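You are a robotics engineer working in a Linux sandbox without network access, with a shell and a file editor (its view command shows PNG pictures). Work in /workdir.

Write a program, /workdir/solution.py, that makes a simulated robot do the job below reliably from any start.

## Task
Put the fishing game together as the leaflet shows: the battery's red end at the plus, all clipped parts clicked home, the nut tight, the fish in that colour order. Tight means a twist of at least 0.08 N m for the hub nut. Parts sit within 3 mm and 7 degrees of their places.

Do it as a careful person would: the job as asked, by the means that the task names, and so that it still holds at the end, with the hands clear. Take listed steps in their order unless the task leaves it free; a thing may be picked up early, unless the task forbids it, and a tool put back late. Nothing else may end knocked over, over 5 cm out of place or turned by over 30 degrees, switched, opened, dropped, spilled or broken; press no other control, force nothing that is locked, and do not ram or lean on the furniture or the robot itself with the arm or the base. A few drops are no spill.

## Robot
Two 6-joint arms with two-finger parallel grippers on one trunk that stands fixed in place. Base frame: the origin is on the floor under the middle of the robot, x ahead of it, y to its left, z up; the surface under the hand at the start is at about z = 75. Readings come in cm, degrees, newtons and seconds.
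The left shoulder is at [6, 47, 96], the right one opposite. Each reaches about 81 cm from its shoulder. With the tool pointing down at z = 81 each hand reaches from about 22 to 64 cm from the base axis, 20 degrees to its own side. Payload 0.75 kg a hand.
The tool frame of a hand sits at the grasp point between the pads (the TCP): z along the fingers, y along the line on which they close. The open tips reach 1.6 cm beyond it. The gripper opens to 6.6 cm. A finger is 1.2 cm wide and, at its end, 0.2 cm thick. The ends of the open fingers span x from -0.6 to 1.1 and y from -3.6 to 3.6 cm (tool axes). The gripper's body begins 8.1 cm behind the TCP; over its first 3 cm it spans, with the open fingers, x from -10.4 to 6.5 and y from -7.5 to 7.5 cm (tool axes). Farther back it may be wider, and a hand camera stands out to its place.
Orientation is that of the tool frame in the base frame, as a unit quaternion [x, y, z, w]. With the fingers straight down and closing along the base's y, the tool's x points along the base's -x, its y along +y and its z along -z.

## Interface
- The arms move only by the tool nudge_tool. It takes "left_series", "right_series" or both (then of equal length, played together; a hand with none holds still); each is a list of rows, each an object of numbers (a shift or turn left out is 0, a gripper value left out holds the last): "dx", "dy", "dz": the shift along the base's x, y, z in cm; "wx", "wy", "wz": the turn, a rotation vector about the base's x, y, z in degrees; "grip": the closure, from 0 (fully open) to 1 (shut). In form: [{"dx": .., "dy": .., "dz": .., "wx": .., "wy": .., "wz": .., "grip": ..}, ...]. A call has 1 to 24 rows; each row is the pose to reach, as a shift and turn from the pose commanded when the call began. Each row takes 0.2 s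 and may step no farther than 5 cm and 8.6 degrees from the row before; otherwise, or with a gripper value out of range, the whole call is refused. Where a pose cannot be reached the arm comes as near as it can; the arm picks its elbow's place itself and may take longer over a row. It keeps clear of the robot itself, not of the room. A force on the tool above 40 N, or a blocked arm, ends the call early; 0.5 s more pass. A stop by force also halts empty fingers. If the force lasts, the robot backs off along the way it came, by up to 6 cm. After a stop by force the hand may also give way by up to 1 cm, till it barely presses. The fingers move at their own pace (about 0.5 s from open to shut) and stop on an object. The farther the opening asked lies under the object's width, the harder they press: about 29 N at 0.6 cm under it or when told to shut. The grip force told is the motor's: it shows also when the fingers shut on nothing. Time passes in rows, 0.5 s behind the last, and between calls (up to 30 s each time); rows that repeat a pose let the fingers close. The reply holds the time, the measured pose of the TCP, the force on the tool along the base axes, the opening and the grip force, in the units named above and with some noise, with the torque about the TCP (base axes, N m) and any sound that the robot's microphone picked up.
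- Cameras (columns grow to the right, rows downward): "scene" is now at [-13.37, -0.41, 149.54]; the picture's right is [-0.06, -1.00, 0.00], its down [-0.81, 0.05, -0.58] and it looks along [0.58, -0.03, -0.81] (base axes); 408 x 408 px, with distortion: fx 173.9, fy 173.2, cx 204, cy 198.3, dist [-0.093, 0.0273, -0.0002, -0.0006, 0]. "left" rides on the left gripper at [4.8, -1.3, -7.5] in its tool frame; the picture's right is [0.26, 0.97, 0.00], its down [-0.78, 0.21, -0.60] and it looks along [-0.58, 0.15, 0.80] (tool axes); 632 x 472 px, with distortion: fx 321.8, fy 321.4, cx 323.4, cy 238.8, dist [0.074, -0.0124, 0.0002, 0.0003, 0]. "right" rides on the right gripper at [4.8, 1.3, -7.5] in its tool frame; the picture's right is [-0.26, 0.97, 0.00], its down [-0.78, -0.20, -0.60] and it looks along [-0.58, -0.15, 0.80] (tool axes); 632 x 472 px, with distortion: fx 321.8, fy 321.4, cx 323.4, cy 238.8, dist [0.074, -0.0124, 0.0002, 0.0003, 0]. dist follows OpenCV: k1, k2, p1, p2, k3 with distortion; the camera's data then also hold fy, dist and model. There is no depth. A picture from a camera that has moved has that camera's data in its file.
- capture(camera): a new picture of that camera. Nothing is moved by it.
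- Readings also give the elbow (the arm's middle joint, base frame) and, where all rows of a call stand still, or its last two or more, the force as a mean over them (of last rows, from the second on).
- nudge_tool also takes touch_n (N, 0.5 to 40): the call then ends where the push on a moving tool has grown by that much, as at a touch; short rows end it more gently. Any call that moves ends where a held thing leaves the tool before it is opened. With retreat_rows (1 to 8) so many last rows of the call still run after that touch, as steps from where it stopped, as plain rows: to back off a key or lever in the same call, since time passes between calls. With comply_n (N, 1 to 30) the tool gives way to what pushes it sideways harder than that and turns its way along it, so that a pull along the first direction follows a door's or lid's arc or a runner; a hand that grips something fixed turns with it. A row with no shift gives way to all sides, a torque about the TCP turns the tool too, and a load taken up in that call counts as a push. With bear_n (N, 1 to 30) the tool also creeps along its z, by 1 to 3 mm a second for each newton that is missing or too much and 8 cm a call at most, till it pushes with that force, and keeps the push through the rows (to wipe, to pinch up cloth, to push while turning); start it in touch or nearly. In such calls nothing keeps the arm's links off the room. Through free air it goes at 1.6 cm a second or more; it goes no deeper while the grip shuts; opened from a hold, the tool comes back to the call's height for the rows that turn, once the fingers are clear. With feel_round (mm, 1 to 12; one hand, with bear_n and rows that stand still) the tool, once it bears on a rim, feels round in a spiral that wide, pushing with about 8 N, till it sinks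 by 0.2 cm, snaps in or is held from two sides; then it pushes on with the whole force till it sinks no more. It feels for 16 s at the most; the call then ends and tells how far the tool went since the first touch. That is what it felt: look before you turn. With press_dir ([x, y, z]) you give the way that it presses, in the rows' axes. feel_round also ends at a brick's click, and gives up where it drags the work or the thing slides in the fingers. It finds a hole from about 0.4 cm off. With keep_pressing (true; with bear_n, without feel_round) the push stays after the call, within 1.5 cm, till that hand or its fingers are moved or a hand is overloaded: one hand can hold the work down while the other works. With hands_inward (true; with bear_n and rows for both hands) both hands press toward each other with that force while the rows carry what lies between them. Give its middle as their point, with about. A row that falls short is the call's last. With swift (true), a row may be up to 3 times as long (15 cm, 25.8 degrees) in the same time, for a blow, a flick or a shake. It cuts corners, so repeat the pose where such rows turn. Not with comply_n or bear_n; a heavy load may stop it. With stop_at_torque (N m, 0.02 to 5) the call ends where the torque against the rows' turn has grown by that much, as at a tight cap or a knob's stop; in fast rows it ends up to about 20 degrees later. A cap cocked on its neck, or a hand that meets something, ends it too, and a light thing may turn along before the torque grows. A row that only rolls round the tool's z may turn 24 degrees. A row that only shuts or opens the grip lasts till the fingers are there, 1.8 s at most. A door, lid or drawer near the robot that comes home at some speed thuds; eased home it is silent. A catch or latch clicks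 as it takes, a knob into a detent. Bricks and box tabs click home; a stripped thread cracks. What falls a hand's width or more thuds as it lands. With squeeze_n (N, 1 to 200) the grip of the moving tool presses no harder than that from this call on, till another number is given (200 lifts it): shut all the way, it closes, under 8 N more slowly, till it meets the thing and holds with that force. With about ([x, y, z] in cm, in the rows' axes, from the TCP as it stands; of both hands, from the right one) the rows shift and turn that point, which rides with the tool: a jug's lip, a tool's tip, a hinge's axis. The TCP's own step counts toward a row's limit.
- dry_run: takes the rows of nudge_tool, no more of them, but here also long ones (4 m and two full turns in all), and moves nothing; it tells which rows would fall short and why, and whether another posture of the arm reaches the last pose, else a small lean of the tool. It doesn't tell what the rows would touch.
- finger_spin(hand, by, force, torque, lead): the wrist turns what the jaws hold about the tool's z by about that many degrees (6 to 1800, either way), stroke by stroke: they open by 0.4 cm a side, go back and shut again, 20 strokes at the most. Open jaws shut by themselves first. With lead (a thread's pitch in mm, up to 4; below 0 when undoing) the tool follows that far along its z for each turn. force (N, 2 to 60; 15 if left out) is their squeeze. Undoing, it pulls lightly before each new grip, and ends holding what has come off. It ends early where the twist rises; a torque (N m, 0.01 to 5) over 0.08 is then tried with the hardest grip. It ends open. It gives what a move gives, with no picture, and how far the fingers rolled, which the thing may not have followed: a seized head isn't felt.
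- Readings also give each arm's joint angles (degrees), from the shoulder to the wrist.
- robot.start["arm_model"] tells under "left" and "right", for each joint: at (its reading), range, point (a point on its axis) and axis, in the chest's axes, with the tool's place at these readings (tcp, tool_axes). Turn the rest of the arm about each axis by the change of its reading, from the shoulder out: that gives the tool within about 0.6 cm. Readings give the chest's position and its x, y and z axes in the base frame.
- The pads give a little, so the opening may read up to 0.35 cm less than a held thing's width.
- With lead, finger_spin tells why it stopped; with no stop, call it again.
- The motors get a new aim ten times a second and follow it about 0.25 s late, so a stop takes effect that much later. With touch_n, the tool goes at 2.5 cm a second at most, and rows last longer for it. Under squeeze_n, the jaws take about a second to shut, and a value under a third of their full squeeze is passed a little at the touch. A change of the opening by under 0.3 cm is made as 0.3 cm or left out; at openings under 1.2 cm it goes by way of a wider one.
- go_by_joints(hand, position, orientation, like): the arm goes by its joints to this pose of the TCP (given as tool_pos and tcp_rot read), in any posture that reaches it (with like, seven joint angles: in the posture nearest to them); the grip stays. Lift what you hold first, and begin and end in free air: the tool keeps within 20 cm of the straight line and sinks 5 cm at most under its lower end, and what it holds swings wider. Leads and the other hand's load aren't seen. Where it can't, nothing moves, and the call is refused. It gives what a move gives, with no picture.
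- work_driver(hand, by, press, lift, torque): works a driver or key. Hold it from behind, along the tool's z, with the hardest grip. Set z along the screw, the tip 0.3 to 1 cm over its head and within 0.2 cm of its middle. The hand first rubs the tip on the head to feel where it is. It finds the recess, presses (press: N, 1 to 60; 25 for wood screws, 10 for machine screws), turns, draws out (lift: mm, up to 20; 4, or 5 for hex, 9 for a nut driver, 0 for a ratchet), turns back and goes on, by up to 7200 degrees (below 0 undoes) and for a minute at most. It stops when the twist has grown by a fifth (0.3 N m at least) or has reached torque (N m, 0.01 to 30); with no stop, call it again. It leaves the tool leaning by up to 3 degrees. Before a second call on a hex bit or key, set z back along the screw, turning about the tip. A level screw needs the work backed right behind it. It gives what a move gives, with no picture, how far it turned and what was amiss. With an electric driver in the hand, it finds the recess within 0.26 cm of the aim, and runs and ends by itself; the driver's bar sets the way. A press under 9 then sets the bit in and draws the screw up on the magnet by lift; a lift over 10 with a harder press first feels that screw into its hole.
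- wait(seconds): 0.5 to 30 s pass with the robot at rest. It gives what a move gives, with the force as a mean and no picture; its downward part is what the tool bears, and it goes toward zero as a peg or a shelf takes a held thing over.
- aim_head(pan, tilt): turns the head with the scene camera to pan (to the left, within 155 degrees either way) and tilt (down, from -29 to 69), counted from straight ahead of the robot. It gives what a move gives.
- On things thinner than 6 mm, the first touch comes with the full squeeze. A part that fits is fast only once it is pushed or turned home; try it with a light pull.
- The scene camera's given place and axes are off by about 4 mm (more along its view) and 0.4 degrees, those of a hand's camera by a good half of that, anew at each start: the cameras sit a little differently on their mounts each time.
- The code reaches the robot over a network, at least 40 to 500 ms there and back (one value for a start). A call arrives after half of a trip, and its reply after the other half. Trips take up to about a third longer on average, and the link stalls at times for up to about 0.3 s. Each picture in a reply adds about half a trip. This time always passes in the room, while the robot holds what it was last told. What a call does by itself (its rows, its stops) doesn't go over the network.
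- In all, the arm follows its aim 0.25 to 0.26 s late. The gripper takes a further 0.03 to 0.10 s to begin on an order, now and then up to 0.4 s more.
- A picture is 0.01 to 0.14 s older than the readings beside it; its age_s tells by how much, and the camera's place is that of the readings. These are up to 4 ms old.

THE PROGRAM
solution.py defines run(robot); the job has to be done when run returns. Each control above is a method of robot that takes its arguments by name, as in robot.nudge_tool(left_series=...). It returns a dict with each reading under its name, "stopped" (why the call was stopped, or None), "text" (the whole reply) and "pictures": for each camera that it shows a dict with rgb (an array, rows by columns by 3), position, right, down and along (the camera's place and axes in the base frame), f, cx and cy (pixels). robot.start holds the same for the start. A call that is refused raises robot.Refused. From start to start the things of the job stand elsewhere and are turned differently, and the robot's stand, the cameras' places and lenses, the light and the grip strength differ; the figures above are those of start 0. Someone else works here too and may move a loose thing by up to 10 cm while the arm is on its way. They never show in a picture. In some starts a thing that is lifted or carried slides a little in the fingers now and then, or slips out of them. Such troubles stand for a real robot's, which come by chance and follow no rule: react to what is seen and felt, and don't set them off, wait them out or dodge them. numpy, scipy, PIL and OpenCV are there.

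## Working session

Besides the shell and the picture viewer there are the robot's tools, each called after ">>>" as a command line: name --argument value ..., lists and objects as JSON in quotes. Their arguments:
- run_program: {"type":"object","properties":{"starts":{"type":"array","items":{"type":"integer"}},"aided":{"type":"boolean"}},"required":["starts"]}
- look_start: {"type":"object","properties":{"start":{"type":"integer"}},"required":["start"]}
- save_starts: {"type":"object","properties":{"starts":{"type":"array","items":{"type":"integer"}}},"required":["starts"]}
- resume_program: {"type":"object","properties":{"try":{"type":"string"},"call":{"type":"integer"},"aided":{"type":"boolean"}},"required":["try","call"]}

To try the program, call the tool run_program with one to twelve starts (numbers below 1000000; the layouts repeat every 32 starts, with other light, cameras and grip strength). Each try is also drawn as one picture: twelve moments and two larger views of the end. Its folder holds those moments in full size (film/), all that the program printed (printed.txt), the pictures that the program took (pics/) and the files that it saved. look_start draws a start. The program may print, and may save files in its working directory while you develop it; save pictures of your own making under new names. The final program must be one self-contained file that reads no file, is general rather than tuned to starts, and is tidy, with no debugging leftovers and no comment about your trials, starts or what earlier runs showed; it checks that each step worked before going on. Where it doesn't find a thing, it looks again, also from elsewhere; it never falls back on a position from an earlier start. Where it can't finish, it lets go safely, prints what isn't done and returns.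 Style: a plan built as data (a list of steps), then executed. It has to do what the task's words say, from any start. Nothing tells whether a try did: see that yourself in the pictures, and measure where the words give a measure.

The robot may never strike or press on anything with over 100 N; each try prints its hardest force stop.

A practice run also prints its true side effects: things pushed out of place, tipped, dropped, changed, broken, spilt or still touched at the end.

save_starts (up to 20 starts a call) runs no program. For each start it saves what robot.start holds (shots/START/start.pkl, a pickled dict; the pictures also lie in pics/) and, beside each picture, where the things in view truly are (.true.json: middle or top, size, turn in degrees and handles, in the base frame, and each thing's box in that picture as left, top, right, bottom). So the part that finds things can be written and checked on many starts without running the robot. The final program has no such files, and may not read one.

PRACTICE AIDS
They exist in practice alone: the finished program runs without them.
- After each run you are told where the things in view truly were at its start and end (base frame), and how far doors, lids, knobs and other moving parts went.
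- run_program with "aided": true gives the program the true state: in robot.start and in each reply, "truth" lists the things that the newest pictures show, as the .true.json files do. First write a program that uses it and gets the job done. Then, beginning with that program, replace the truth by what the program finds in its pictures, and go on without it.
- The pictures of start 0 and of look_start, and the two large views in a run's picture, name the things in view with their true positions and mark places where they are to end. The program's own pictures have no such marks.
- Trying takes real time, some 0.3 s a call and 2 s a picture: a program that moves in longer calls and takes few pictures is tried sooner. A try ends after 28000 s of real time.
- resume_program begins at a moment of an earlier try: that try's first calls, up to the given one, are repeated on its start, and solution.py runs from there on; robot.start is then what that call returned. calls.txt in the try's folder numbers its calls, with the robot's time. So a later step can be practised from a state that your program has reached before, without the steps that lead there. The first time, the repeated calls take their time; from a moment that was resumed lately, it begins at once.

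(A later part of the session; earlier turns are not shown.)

```bash
cd /workdir && ls && wc -l src/*.py
```

```text
__pycache__
al.py
an1.py
an2.py
an3.py
an4.py
ba.py
build.py
cache.py
chain.py
dev.py
ex.py
fitk.py
kba.py
kin.py
lay.py
lib.py
meas.py
mont.py
ortho.py
pics
rec.py
runs
shots
solution.py
src
start0
t1.py
t10.py
t11.py
t12.py
t13.py
t14.py
t15.py
t16.py
t17.py
t18.py
t19.py
t2.py
t20.py
t21.py
t3.py
t4.py
t5.py
t6.py
t7.py
t8.py
t9.py
tools.py
v
vw.py
  181 src/a_geometry.py
  145 src/b_shapes.py
  149 src/c_vision.py
  374 src/d_arm.py
  145 src/e_parts.py
   88 src/f_bench.py
  179 src/g_job.py
 1261 total
```

```bash
cd /workdir && cat src/a_geometry.py src/b_shapes.py
```

```text
import heapq
import itertools
from collections import namedtuple
from functools import lru_cache

import cv2
import numpy as np
from scipy.optimize import least_squares
from scipy.spatial import ConvexHull
from scipy.spatial.transform import Rotation

cv2.setNumThreads(1)
DEG = np.pi / 180
X, Y, Z = np.eye(3)


class Trouble(Exception):
    """A step did not go as it should."""


# ---------------------------------------------------------------- poses

def turn(vector):
    return cv2.Rodrigues(np.asarray(vector, float))[0]


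def turn_vector(rotation):
    return Rotation.from_matrix(rotation).as_rotvec()


def pose(place=(0, 0, 0), rotation=np.eye(3)):
    out = np.zeros(np.shape(rotation)[:-2] + (4, 4))
    out[..., :3, :3], out[..., :3, 3], out[..., 3, 3] = rotation, place, 1
    return out


def inverse(p):
    back = np.swapaxes(p[..., :3, :3], -1, -2)
    return pose(-(back @ p[..., :3, 3:])[..., 0], back)


def twisted(twist):
    return pose(twist[:3], turn(twist[3:]))


def twist_of(p):
    return np.r_[p[:3, 3], turn_vector(p[:3, :3])]


def gap(a, b):
    """The shift and the turn that lead from pose b to pose a."""
    twist = turn_vector(a[..., :3, :3] @ np.swapaxes(b[..., :3, :3], -1, -2))
    return np.concatenate([a[..., :3, 3] - b[..., :3, 3], twist], -1)


def shifted(p, shift):
    place = p[..., :3, 3] + shift
    return pose(place, np.broadcast_to(p[..., :3, :3], place.shape + (3,)))


def spun(p, vector, about=None):
    """The pose turned about a point, by default its own origin."""
    about = p[:3, 3] if about is None else about
    rotation = turn(vector)
    return pose(about + rotation @ (p[:3, 3] - about), rotation @ p[:3, :3])


def carry(p, points):
    return points @ np.swapaxes(p[..., :3, :3], -1, -2) + p[..., None, :3, 3]


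def norm(v):
    return np.sqrt((np.asarray(v) ** 2).sum(-1))


def unit(v):
    return v / np.maximum(norm(v), 1e-12)[..., None]


def angle_between(a, b):
    return np.arccos(np.clip((unit(a) * unit(b)).sum(-1), -1, 1))


def swing(a, b):
    """The smallest turn that takes direction a to direction b."""
    axis = np.cross(a, b)
    if norm(axis) < 1e-9:
        axis = np.cross(a, [.6, .8, .01])
    return unit(axis) * angle_between(a, b)


def heading(angle):
    return np.stack([np.cos(angle), np.sin(angle), np.zeros_like(angle)], -1)


# ---------------------------------------------------------------- shapes

class Solid:
    """A convex piece of one paint: its planes, and its edges with the normals on both sides."""

    def __init__(self, points, paint):
        self.paint = paint
        hull = ConvexHull(points)
        self.corners = hull.points[hull.vertices]
        self.planes = np.unique(hull.equations.round(6), axis=0)
        self.centre = (self.corners.min(0) + self.corners.max(0)) / 2
        self.radius = norm(self.corners - self.centre).max()
        face, corner = np.nonzero(hull.neighbors > np.arange(len(hull.neighbors))[:, None])
        normals = np.stack([hull.equations[face, :3], hull.equations[hull.neighbors[face, corner], :3]], 1)
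        ends = hull.points[hull.simplices[face[:, None], (corner[:, None] + [1, 2]) % 3]]
        bent = angle_between(normals[:, 0], normals[:, 1]) > 1e-3
        self.ends, self.normals = ends[bent], normals[bent]


def box(xs, ys, zs, paint):
    return Solid(list(itertools.product(xs, ys, zs)), paint)


def ring_points(profile, at=(0, 0, 0), axis=2, sides=28):
    around = heading(np.arange(sides) * 2 * np.pi / sides)
    points = np.concatenate([around * radius + Z * height for height, radius in profile])
    return np.roll(points, axis - 2, 1) + at


def lathe(profile, paint, at=(0, 0, 0), axis=2, sides=28):
    """A solid of revolution from (height, radius) pairs."""
    return Solid(ring_points(profile, at, axis, sides), paint)


def disc(radius, height, paint, at=(0, 0, 0)):
    return lathe([(height - .01, radius), (height + .004, radius)], paint, at)


class Shape:
    """Solids that move together, with points along their edges."""

    def __init__(self, solids, spacing=.15):
        self.solids = solids
        self.corners = np.concatenate([s.corners for s in solids])
        self.radius = norm(self.corners).max()
        self.centres = np.array([s.centre for s in solids])
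        self.radii = np.array([s.radius for s in solids])
        ends = np.concatenate([s.ends for s in solids])
        counts = np.floor(norm(ends[:, 1] - ends[:, 0]) / spacing + np.random.default_rng(0).random(len(ends)))
        edge = np.repeat(np.arange(len(ends)), counts.astype(int))
        share = (np.arange(len(edge)) - np.searchsorted(edge, edge) + .5) / counts[edge]
        span = ends[edge, 1] - ends[edge, 0]
        self.points, self.tangents = ends[edge, 0] + span * share[:, None], unit(span)
        self.normals = np.concatenate([s.normals for s in solids])[edge]
        self.creased = angle_between(self.normals[:, 0], self.normals[:, 1]) > 40 * DEG

    def cast(self, origin, rays):
        """Depth, paint (-1 for a miss) and normal where unit rays first meet the shape."""
        depth, paint, normal = np.full(len(rays), np.inf), np.full(len(rays), -1), np.zeros((len(rays), 3))
        centres = self.centres - origin
        near = (centres @ rays.T) ** 2 > ((centres ** 2).sum(1) - self.radii ** 2)[:, None]
        for solid, chosen in zip(self.solids, near):
            chosen = np.flatnonzero(chosen)
            if len(chosen):
                slope = rays[chosen] @ solid.planes[:, :3].T + 1e-12
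                reach = -(solid.planes[:, :3] @ origin + solid.planes[:, 3]) / slope
                entries = np.where(slope < 0, reach, 0)
                face = entries.argmax(1)
                entry = entries[np.arange(len(face)), face]
                hit = (entry > 0) & (entry < depth[chosen]) & (entry < np.where(slope > 0, reach, np.inf).min(1))
                chosen = chosen[hit]
                depth[chosen], paint[chosen], normal[chosen] = entry[hit], solid.paint, solid.planes[face[hit], :3]
        return depth, paint, normal


def cast(bodies, origin, rays):
    """Shape.cast over several (shape, pose) pairs."""
    depth, paint, normal = np.full(len(rays), np.inf), np.full(len(rays), -1), np.zeros((len(rays), 3))
    for shape, where in bodies:
        rotation = where[:3, :3]
        d, p, n = shape.cast((origin - where[:3, 3]) @ rotation, rays @ rotation)
        nearer = d < depth
        depth[nearer], paint[nearer], normal[nearer] = d[nearer], p[nearer], n[nearer] @ rotation.T
    return depth, paint, normal


# ---------------------------------------------------------------- the things, in cm
# The work frame has its origin on the table under the middle of the blue base, x away from the robot and z up.

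WOOD, BLUE, LABEL, RED, YELLOW, WHITE, ORANGE, GREEN, LIME, TEAL, CREAM, STEEL, BLACK, MOUTH, HOLLOW = range(15)
BOARD_TOP, BAY_FLOOR, BASE_TOP = 1.4, 2.05, 3.4
SPINDLE = np.array([0, 3.8, 0])
POND_HOLES = 6 * heading((np.arange(9) * 40 - 90) * DEG)


def rounded_box(low, high, radius, paint):
    ball = ring_points([(radius * np.sin(a), radius * np.cos(a)) for a in np.arange(-90, 91, 30) * DEG], sides=12)
    inner = itertools.product(*zip(np.add(low, radius), np.subtract(high, radius)))
    return Solid(np.concatenate([ball + corner for corner in inner]).round(6), paint)


def block(x, y, half_x, half_y, zs, paint):
    return box((x - half_x, x + half_x), (y - half_y, y + half_y), zs, paint)


def base_wing(side):
    arc = 3 * heading(np.linspace(0, 90, 9) * DEG)[:, :2] + [7.37, 10.47]
    outline = np.r_[arc, arc * [1, -1], [[2.69, 13.47], [2.69, -13.47]]]
    return Solid([(side * x, y, z) for x, y in outline for z in (BOARD_TOP, BASE_TOP)], BLUE)


def rod_clips(x):
    for y, inner, outer, floor in ((-8.7, .65, .92, 4.0), (-4.3, .65, .92, 4.0), (5.8, .31, .55, 4.3)):
        yield block(x, y, inner, .3, (BASE_TOP, floor), BLUE)
        for side in (-1, 1):
            yield box((x + side * inner, x + side * outer), (y - .3, y + .3), (BASE_TOP, 4.9), BLUE)


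BASE = Shape([
    base_wing(1), base_wing(-1),
    box((-2.69, 2.69), (-4.47, 13.47), (BOARD_TOP, BASE_TOP), BLUE),
    box((-2.69, 2.69), (-13.47, -12.8), (BOARD_TOP, BASE_TOP), BLUE),
    box((-2.69, 2.69), (-12.8, -4.47), (BOARD_TOP, BAY_FLOOR), BLUE),
    box((-6.99, -3.98), (-12.51, -5.5), (3.45, 3.46), LABEL),
    block(1.08, -11, .56, .5, (BAY_FLOOR - .01, BAY_FLOOR + .004), RED),
], spacing=.25)
FITTINGS = Shape([
    lathe([(BASE_TOP, 1.4), (3.5, 1.4)], BLUE, SPINDLE),
    lathe([(3.5, .39), (6.3, .39)], BLUE, SPINDLE),
    lathe([(6.3, .3), (7.6, .3)], STEEL, SPINDLE),
    *rod_clips(-9.2), *rod_clips(9.2),
    *[block(x, y, .25, .25, (BAY_FLOOR, 3.7), BLUE) for x in (-2.42, 2.42) for y in (-5.2, -12.55)],
    *[block(x, y, .2, .15, (BAY_FLOOR, 3.1), BLUE) for x in (-1.9, 1.9) for y in (-10.1, -11.9)],
    *[block(0, y, 1.35, .1, (BAY_FLOOR, 2.4), BLUE) for y in (-4.65, -8.95)],
    *[block(x, y, .1, .4, (BAY_FLOOR, 2.4), BLUE) for x in (-1.25, 1.25) for y in (-5.15, -8.45)],
    block(5.5, -9.3, .5, 1.1, (BASE_TOP, 3.42), BLACK), block(5.5, -8.7, .35, .35, (BASE_TOP, 3.9), WHITE),
])
BOARD = Shape([
    box((-15.3, 13.7), (-35.5, 35.5), (0, BOARD_TOP), WOOD),
    *[block(x, y, .55, 1, (BOARD_TOP, 2.4), WOOD) for x in (-11, 11) for y in (-8.5, 8.5)],
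    *[block(0, y, 1, .55, (BOARD_TOP, 2.4), WOOD) for y in (-14.1, 14.1)],
    box((.5, 12.7), (-31.9, -17.3), (BOARD_TOP, 2.2), WOOD),
    *[block(x, y, .9, .25, (BOARD_TOP, 2.5), WOOD) for x in (-10, -13.6) for y in (-18.3, -28.2, -32.5)],
    *[block(x, 25, .25, 1, (BOARD_TOP, 2.6), WOOD) for x in (-8.3, -11.85)],
], spacing=.5)


# Room kept free for the leaflet, for the toys behind the board and for the switch.
CLUTTER = Shape([
    Solid([(x, y, z) for x, z in ((15.5, 0), (23, 26), (42, 26), (42, 0)) for y in (16.5, 62)], WHITE),
    box((15, 30), (-13, 1), (0, 9), GREEN), box((18, 30), (-24, -13), (0, 4.5), HOLLOW),
    box((29, 42), (-55, 17), (0, 11), HOLLOW), block(5.5, -9.1, .8, 1.4, (0, 4.3), HOLLOW),
], spacing=5)
PLATFORM = Shape([box((-30, 18.5), (-75, 75), (79, 83.4), BLACK)], spacing=10)


def fish_shape(paint):
    return Shape([
        lathe([(-.45, .87), (0, 1.22), (.69, 1.29), (1.2, 1.26), (1.78, 1.17)], paint),
        lathe([(-1.7, .74), (-1.55, .88), (-.45, .88)], paint),
        disc(.55, 1.78, MOUTH),
    ])


def tooth_pair(angle):
    corners = [(a * radius, b * half, z) for radius, half in ((1.31, .05), (1.07, .155))
               for a, b, z in itertools.product((-1, 1), (-1, 1), (-.6, .02))]
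    return Solid(corners @ turn(Z * angle), ORANGE)


MOTOR = Shape([
    box((-1.09, 1.09), (-.37, 2), (-1.35, .44), CREAM),
    rounded_box((-.97, -1.97, -1.33), (.97, -.37, .3), .33, STEEL),
    lathe([(.44, .16), (1.35, .16)], STEEL, (0, 1.44, 0), sides=12),
])
COG = Shape([
    lathe([(-.6, 1.1), (.02, 1.1)], ORANGE), lathe([(.02, .58), (.57, .58)], ORANGE),
    *[tooth_pair(k * 22.5 * DEG) for k in range(8)], disc(.21, .57, HOLLOW), disc(.21, -.596, HOLLOW),
], spacing=.1)
NUT = Shape([
    lathe([(-.37, 1.27), (.71, 1.27)], WHITE), lathe([(-.7, .78), (-.37, .78)], WHITE),
    disc(.32, .71, HOLLOW), disc(.32, -.696, HOLLOW),
], spacing=.1)
BATTERY = Shape([lathe([(-2.45, .7), (.97, .7)], BLACK), lathe([(.97, .7), (2.32, .7)], RED)])
ROD = Shape([
    lathe([(-8.6, .6), (-2.4, .6)], ORANGE), lathe([(-2.4, .24), (7.6, .24)], ORANGE, sides=16),
    lathe([(4.1, .25), (5.7, .25)], WHITE, sides=16), lathe([(7.6, .44), (8.6, .44)], STEEL, sides=16),
], spacing=.2)
HOUSING = Shape([
    box((-2.93, 2.93), (-4.26, 4.26), (-1, 1), GREEN),
    disc(1.28, 1.11, LIME, (.8, 1.98, 0)), disc(1.09, 1.11, LIME, (-1.1, -.83, 0)), disc(.9, 1.11, LIME, (1.2, -2.62, 0)),
], spacing=.2)
TURNTABLE = Shape([
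    lathe([(-.28, 7.72), (.17, 7.72)], TEAL, sides=72), lathe([(-1.4, 7.89), (-.28, 7.89)], TEAL, sides=72),
    lathe([(.17, 1.58), (1.4, 1.58)], TEAL), disc(.42, 1.4, HOLLOW),
    *[disc(.98, .17, HOLLOW, hole) for hole in POND_HOLES],
], spacing=.25)


# A finger in the tool frame, by its sections: z, from x, to x, and its two faces beyond half the opening.
FINGER = np.array([(1.6, -.15, .85, 0, .15), (-4.05, -2.15, 2.06, .5, 2.5), (-5.2, -2.6, 2.8, .5, 2.6),
                   (-7.5, -2.6, 2.8, .3, 2.6)])
PAD = np.array([.35, 0, 1.3])
WIDEST = 6.6


def finger_section(z, opening):
    x0, x1, inner, outer = (np.interp(-z, -FINGER[:, 0], column) for column in FINGER.T[1:])
    return (x0, x1), (opening / 2 + inner, opening / 2 + outer)


def lattice(xs, ys, zs, spacing):
    """Points on the faces of a box."""
    axes = [np.linspace(min(v), max(v), int(np.ceil(np.ptp(v) / spacing)) + 1) for v in (xs, ys, zs)]
    points = np.stack(np.meshgrid(*axes), -1).reshape(-1, 3)
    spread = np.ptp(points, axis=0) > 0
    return points[(((points == points.min(0)) | (points == points.max(0))) & spread).any(1)]


@lru_cache(maxsize=None)
def hand_points(opening):
    """Points on the fingertips, on the rest of the fingers and on the hand behind them."""
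    def fingers(heights, spacing):
        points = np.concatenate([lattice(*finger_section(z, opening), [z], spacing) for z in heights])
        return np.r_[points, points * [1, -1, 1]]
    body = [lattice((-2.4, 2.2), (-7.5, 7.5), (-7.5, -10), 2.5), lattice((3, 6.4), (-2.3, 2.3), (-7.4, -9), 2.4),
            lattice((-10.4, -3), (-2.2, 2.2), (-10, -14.5), 2.5), lattice((-3, 3), (-3, 3), (-12, -24), 3)]
    return (fingers((1.6, 1.3, .9, .4, -.2), .45), fingers((-1, -1.9, -2.9, -4, -5.2, -6.4), 1.3),
            np.concatenate(body))
```

```bash
cd /workdir && cat src/c_vision.py src/f_bench.py
```

```text
# ---------------------------------------------------------------- pictures

# Per paint: log(R/G) and log(B/G) at its palest and at its deepest, their scatter, and its range of log brightness.
PAINTS = np.array([
    (.13, -.27, .25, -.5, .045, 3.6, 5.4), (-.22, .24, -.56, .5, .06, 3.4, 5.3), (.02, -.5, .12, -1.05, .07, 3.9, 5.5),
    (.7, -.05, 1.15, -.25, .17, 3.5, 5.2), (.1, -.7, .26, -1.65, .07, 3.6, 5.4), (.01, -.01, .1, -.16, .04, 4.1, 5.6),
    (.38, -.35, .72, -1.05, .07, 3.5, 5.3), (-.3, -.3, -.72, -.62, .08, 3.4, 5.3), (-.17, -.33, -.36, -.7, .07, 4, 5.4),
    (-.5, .07, -.92, .08, .07, 3.6, 5.3), (0, 0, .1, -.18, .045, 3.8, 5.6), (-.08, .08, .12, -.22, .05, 3.6, 5.6),
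    (-.04, .04, .06, -.08, .06, 2.5, 4.7), (.05, 0, .6, 0, .1, 3.3, 5.5), (-1, .1, .6, -.8, .5, 2, 4.6)], np.float32)
Outline = namedtuple('Outline', 'points pixels across paints weights')


def colour_features(rgb):
    logs = np.log(np.asarray(rgb, np.float32) + 8)
    return np.stack([logs[..., 0] - logs[..., 1], logs[..., 2] - logs[..., 1], logs.mean(-1)], -1)


def likeness(features, paint, tolerance=5):
    """From 1 for the very colour of a paint down to 0."""
    red, blue, light = np.moveaxis(features, -1, 0)
    pale_red, pale_blue, deep_red, deep_blue, scatter, darkest, lightest = np.moveaxis(PAINTS[paint], -1, 0)
    red, blue, deep_red, deep_blue = red - pale_red, blue - pale_blue, deep_red - pale_red, deep_blue - pale_blue
    depth = ((red * deep_red + blue * deep_blue) / (deep_red ** 2 + deep_blue ** 2)).clip(0, 1)
    distance = ((red - depth * deep_red) ** 2 + (blue - depth * deep_blue) ** 2) / (scatter ** 2 + 6 * np.exp(-2 * light))
    distance += ((light - light.clip(darkest, lightest)) / .25) ** 2
    return 1 / (1 + (distance / tolerance) ** 2)


@lru_cache(maxsize=3)
def straightening(fx, fy, cx, cy, dist, size):
    matrix = np.array([[fx, 0, cx], [0, fy, cy], [0, 0, 1]])
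    return cv2.initUndistortRectifyMap(matrix, np.array(dist), None, matrix, size, cv2.CV_32FC2)[0]


def camera_pose(shot):
    return pose(shot['position'], Rotation.from_matrix(np.c_[shot['right'], shot['down'], shot['along']]).as_matrix())


class View:
    """A picture without distortion, and the pose of its camera."""

    def __init__(self, shot, where, tint=0):
        self.where, self.tint = where, tint
        self.focal = np.array([shot['f'], shot.get('fy', shot['f'])])
        self.centre = np.array([shot['cx'], shot['cy']])
        self.size = shot['rgb'].shape[1::-1]
        lookup = straightening(*self.focal, *self.centre, tuple(shot.get('dist', [0] * 5)), self.size)
        self.image = cv2.remap(np.ascontiguousarray(shot['rgb']), lookup, None, cv2.INTER_CUBIC)
        self.open = np.zeros(shot['rgb'].shape[:2], np.uint8)
        self.open[3:-3, 3:-3] = 1
        self.open = cv2.remap(self.open, lookup, None, cv2.INTER_NEAREST)

    def project(self, points):
        local = (points - self.where[:3, 3]) @ self.where[:3, :3]
        return local[..., :2] / np.maximum(local[..., 2:], .3) * self.focal + self.centre

    def rays(self, pixels):
        return unit(np.c_[(pixels - self.centre) / self.focal, np.ones(len(pixels))]) @ self.where[:3, :3].T

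    def shows(self, pixels):
        column, row = np.clip(pixels + .5, 0, np.subtract(self.size, 1)).astype(int).T
        return (self.open[row, column] > 0).T

    def colours(self, pixels):
        grid = pixels.reshape(len(pixels), -1, 2).astype(np.float32)
        return cv2.remap(self.image, grid, None, cv2.INTER_LINEAR).reshape(*pixels.shape[:-1], 3).astype(np.float32)

    def features(self, rgb):
        return colour_features(rgb) - self.tint

    def outline(self, shape, where, others=(), most=260):
        """Where edges of the shape should show, and which paints lie on their two sides."""
        eye = self.where[:3, 3]
        facing = np.einsum('nki,ni->nk', shape.normals, (eye - where[:3, 3]) @ where[:3, :3] - shape.points) > 0
        chosen = np.flatnonzero((facing[:, 0] != facing[:, 1]) | (facing[:, 0] & shape.creased))
        points = carry(where, shape.points[chosen])
        pixels = self.project(points)
        along = self.project(points + shape.tangents[chosen] @ where[:3, :3].T * .01) - pixels
        keep = np.flatnonzero(self.shows(pixels))
        keep = keep[np.linspace(0, len(keep) - 1, min(len(keep), most)).astype(int)]
        points, pixels, along = points[keep], pixels[keep], along[keep]
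        across = unit(along[:, ::-1] * [1, -1])
        probes = np.concatenate([pixels - 1.5 * across, pixels + 1.5 * across, pixels])
        depth, paint, normal = cast([(shape, where), *others], eye, self.rays(probes))
        depth, paint, normal = np.minimum(depth, 1e3).reshape(3, -1), paint.reshape(3, -1), normal.reshape(3, -1, 3)
        distance = norm(points - eye)
        marked = (paint[0] != paint[1]) | ((normal[0] * normal[1]).sum(1) < .8) | (abs(depth[0] - depth[1]) > 1)
        keep = marked & (depth[2] > distance - .06) & (paint[:2].max(0) >= 0)
        weights = np.minimum(norm(along) * distance / self.focal[0] * 100, 1)
        return Outline(points[keep], pixels[keep], across[keep], paint[:2, keep].T, weights[keep])

    def search(self, outline, reach):
        """Offsets of the edges found across each outline point, and how well each one suits its paints."""
        steps = np.arange(-reach - 3, reach + 4)
        line = outline.pixels[:, None] + steps[:, None] * outline.across[:, None]
        aside = 1.3 * outline.across[:, None, ::-1] * [1, -1]
        rgb = (self.colours(line - aside) + self.colours(line) + self.colours(line + aside)) / 3
        change = norm(rgb[:, 4:-1] - rgb[:, 2:-3]), norm(rgb[:, 3:-2] - rgb[:, 1:-4]), norm(rgb[:, 5:] - rgb[:, 3:-2])
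        middle, before, after = change
        offsets = steps[3:-2] + (after - before) / np.maximum(2 * (2 * middle - before - after), 1e-3)
        contrast = (middle / (4 + .07 * rgb[:, 3:-2].mean(-1))) ** 2
        features = self.features(rgb)
        sides = features[:, 1:-4], features[:, 5:]
        first, second = outline.paints[:, :1], outline.paints[:, 1:]
        suits = 1
        for side, paint, other in ((sides[0], first, second), (sides[1], second, first)):
            own, foreign = likeness(side, paint, 12), likeness(side, other)
            suits = suits * np.where(paint < 0, 1 - .7 * foreign, .03 + .97 * own)
        peak = (middle > before) & (middle >= after) & self.shows(line[:, 3:-2])
        return offsets, peak * suits * contrast / (2 + contrast)

    def slopes(self, outline, about):
        """Pixels that each edge moves per shift and turn (about a point) of the shape."""
        local = (outline.points - self.where[:3, 3]) @ self.where[:3, :3]
        flat = outline.across * self.focal / local[:, 2:]
        pull = np.c_[flat, -(flat * local[:, :2]).sum(1) / local[:, 2]] @ self.where[:3, :3].T
        return np.c_[pull, np.cross(outline.points - about, pull)]


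Fit = namedtuple('Fit', 'where score firmness')


def fit_pose(shape, start, views, leeway, reaches=(10, 5, 3), others=(), most=260):
    """Draw the shape's edges onto those in the views. leeway: how far it may stray, as a 6 x 6 covariance."""
    where, stiffness = start, np.linalg.inv(leeway)
    for reach in reaches:
        seen = [(view, outline) for view in views for outline in [view.outline(shape, where, others, most)]
                if len(outline.points)]
        if not seen:
            return Fit(where, 0., np.zeros((6, 6)))
        slopes = np.concatenate([view.slopes(outline, where[:3, 3]) for view, outline in seen])
        weights = np.concatenate([outline.weights for _, outline in seen])
        offsets, evidence = map(np.concatenate, zip(*[view.search(outline, reach) for view, outline in seen]))
        home = np.r_[start[:3, 3] - where[:3, 3], turn_vector(start[:3, :3] @ where[:3, :3].T)]
        step = np.zeros(6)
        for blur in np.geomspace(reach / 2, max(reach / 6, .8), 5):
            pull = evidence * np.exp(-.5 * ((offsets - (slopes @ step)[:, None]) / blur) ** 2)
            total = pull.sum(1) + 1e-9
            weighted = slopes.T * (weights * total / (total + .1) / blur ** 2 / 4)
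            firmness = weighted @ slopes
            step = np.linalg.solve(firmness + stiffness, weighted @ ((pull * offsets).sum(1) / total) + stiffness @ home)
        where = shifted(spun(where, step[3:]), step[:3])
    return Fit(where, float(pull.max(1) @ weights / (weights.sum() + 5)), firmness)


def leeway(shift, angle):
    return np.diag(np.r_[np.broadcast_to(shift, 3), np.broadcast_to(angle, 3) * DEG] ** 2)


# ---------------------------------------------------------------- the bench

PARKED = np.array([0, -25, 95, 0, 100, 0]) * DEG
# Looks: x and y of the target, turn from the arm's bearing, lean, sway, distance. The left arm mirrors the first set.
BASE_LOOKS = [(0, -3, -40, 0, 0, 30), (0, -6, 15, -15, 0, 26), (-2, -4, 70, 0, 15, 23), (-4, -4, 125, -20, 0, 22),
              (0, -4, 30, 25, -15, 22), (2, 0, -20, 30, 15, 25), (-4, -3, -75, 15, -15, 21),
              (-6, -2, -125, -15, 0, 22), (-10, -4, -40, -35, 0, 22)]
SIDE_LOOKS = {'right': [(-8, -20, -30, -30, 0, 26), (-6, -36, -20, -25, 0, 28), (2, -30, 60, 5, 0, 27),
                        (14, -27, 20, -10, 0, 27), (9, -33, -50, -10, 0, 28)],
              'left': [(-12, 14, -10, -25, 0, 24), (-6, 26, 30, -30, 0, 28), (-4, 35, -50, 0, 0, 27),
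                       (-5, 37, 20, -15, 0, 28)]}


def find_base(shot):
    """The robot's pose in the work frame, roughly, from a picture of the head's camera."""
    view = View(shot, camera_pose(shot))
    xs, ys = np.arange(10, 90, .5), np.arange(-45, 45, .5)
    plane = np.stack(np.meshgrid(xs, ys, [75 + BASE_TOP], indexing='ij'), -1)[:, :, 0]
    features = view.features(view.colours(view.project(plane)))
    blue, label = likeness(features, BLUE), likeness(features, LABEL)
    patch = np.stack(np.meshgrid(*[np.arange(-20, 20.1, .5)] * 2, [0], indexing='ij'), -1)[:, :, 0]
    best = (.45, None)
    for yaw in np.arange(-30, 31, 3) * DEG:
        local = patch @ turn(Z * yaw)
        inside, near = ((abs(local[..., :2]) < half).all(-1) for half in ([10.4, 13.5], [14, 17]))
        sticker = (abs(local[..., :2] - [-5.5, -9]) < [1.5, 3.5]).all(-1)
        score = (cv2.filter2D(blue, -1, inside / inside.sum() - (near & ~inside) / (near & ~inside).sum())
                 + cv2.filter2D(label, -1, .2 * sticker / sticker.sum()))
        row, column = np.unravel_index(score.argmax(), score.shape)
        if score.max() > best[0]:
            best = score.max(), inverse(pose((xs[row], ys[column], 75), turn(Z * yaw)))
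    return best[1]


class Bench:
    """The two arms, and what they know of the things on the table."""

    def __init__(self, robot):
        self.robot = robot
        stand = find_base(robot.start['pictures']['scene'])
        self.arms = [Arm(robot, name, stand) for name in ('right', 'left')]
        self.fixed = [(BOARD, np.eye(4)), (BASE, np.eye(4)), (FITTINGS, np.eye(4))]
        self.ground = Terrain(self.fixed + [(CLUTTER, np.eye(4)), (PLATFORM, stand)])
        self.views = []

    def other(self, arm):
        return self.arms[arm is self.arms[0]]

    def park(self, arm, terrain):
        if abs(arm.angles - PARKED).max() > 3 * DEG:
            arm.travel(PARKED, terrain)

    def check_base(self, view):
        """Tune the arm's errors on the base, as far as the picture shows it."""
        count = len(view.arm.sightings)
        spread, reaches = ((leeway(4, 5), (60, 30, 15, 8, 4, 3)) if count < 3 else
                           (leeway(1.5, 2), (30, 15, 8, 4, 3)) if count < 7 else (leeway(.5, .8), (8, 4, 3)))
        fit = fit_pose(BASE, np.eye(4), [view], spread, reaches, self.fixed[::2], 500)
        print(view.arm.name, count, round(fit.score, 2), twist_of(fit.where).round(3), file=LOG)
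        if fit.score > .2:
            view.arm.sight(view, fit)

    def find_tint(self, arm):
        """A camera's colour cast, by the board's wood."""
        pixels = np.stack(np.meshgrid(np.arange(10., 630, 20), np.arange(10., 470, 20)), -1).reshape(-1, 2)
        samples = [view.colours(pixels)[view.shows(pixels) & (paint == WOOD)] for view in self.views if view.arm is arm
                   for _, paint, _ in [cast(self.fixed, view.where[:3, 3], view.rays(pixels))]]
        arm.tint[:2] = np.median(colour_features(np.concatenate(samples)), 0)[:2] - [.165, -.33]

    def survey(self):
        terrain = Terrain([(Shape([box((-18, 28), (-55, 50), (0, 6), WOOD)], 20), np.eye(4))], self.ground)
        for arm in self.arms:
            self.park(self.other(arm), terrain)
            mirror = np.array([1, 0, -1, 1, -1, 1] if arm.name == 'left' else [1] * 6)
            for x, y, yaw, lean, sway, distance in [*BASE_LOOKS * mirror, *SIDE_LOOKS[arm.name]]:
                target = np.array([x, y, 2])
                angles = arm.viewpoint(target, arm.bearing(target) + yaw * DEG, lean * DEG, distance, terrain, sway * DEG)
                if angles is not None:
                    arm.travel(angles, terrain)
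                    self.views.append(arm.picture())
                    self.check_base(self.views[-1])
        self.park(arm, terrain)
        for view in self.views:
            view.arm.place(view)
        for arm in self.arms:
            self.find_tint(arm)
```

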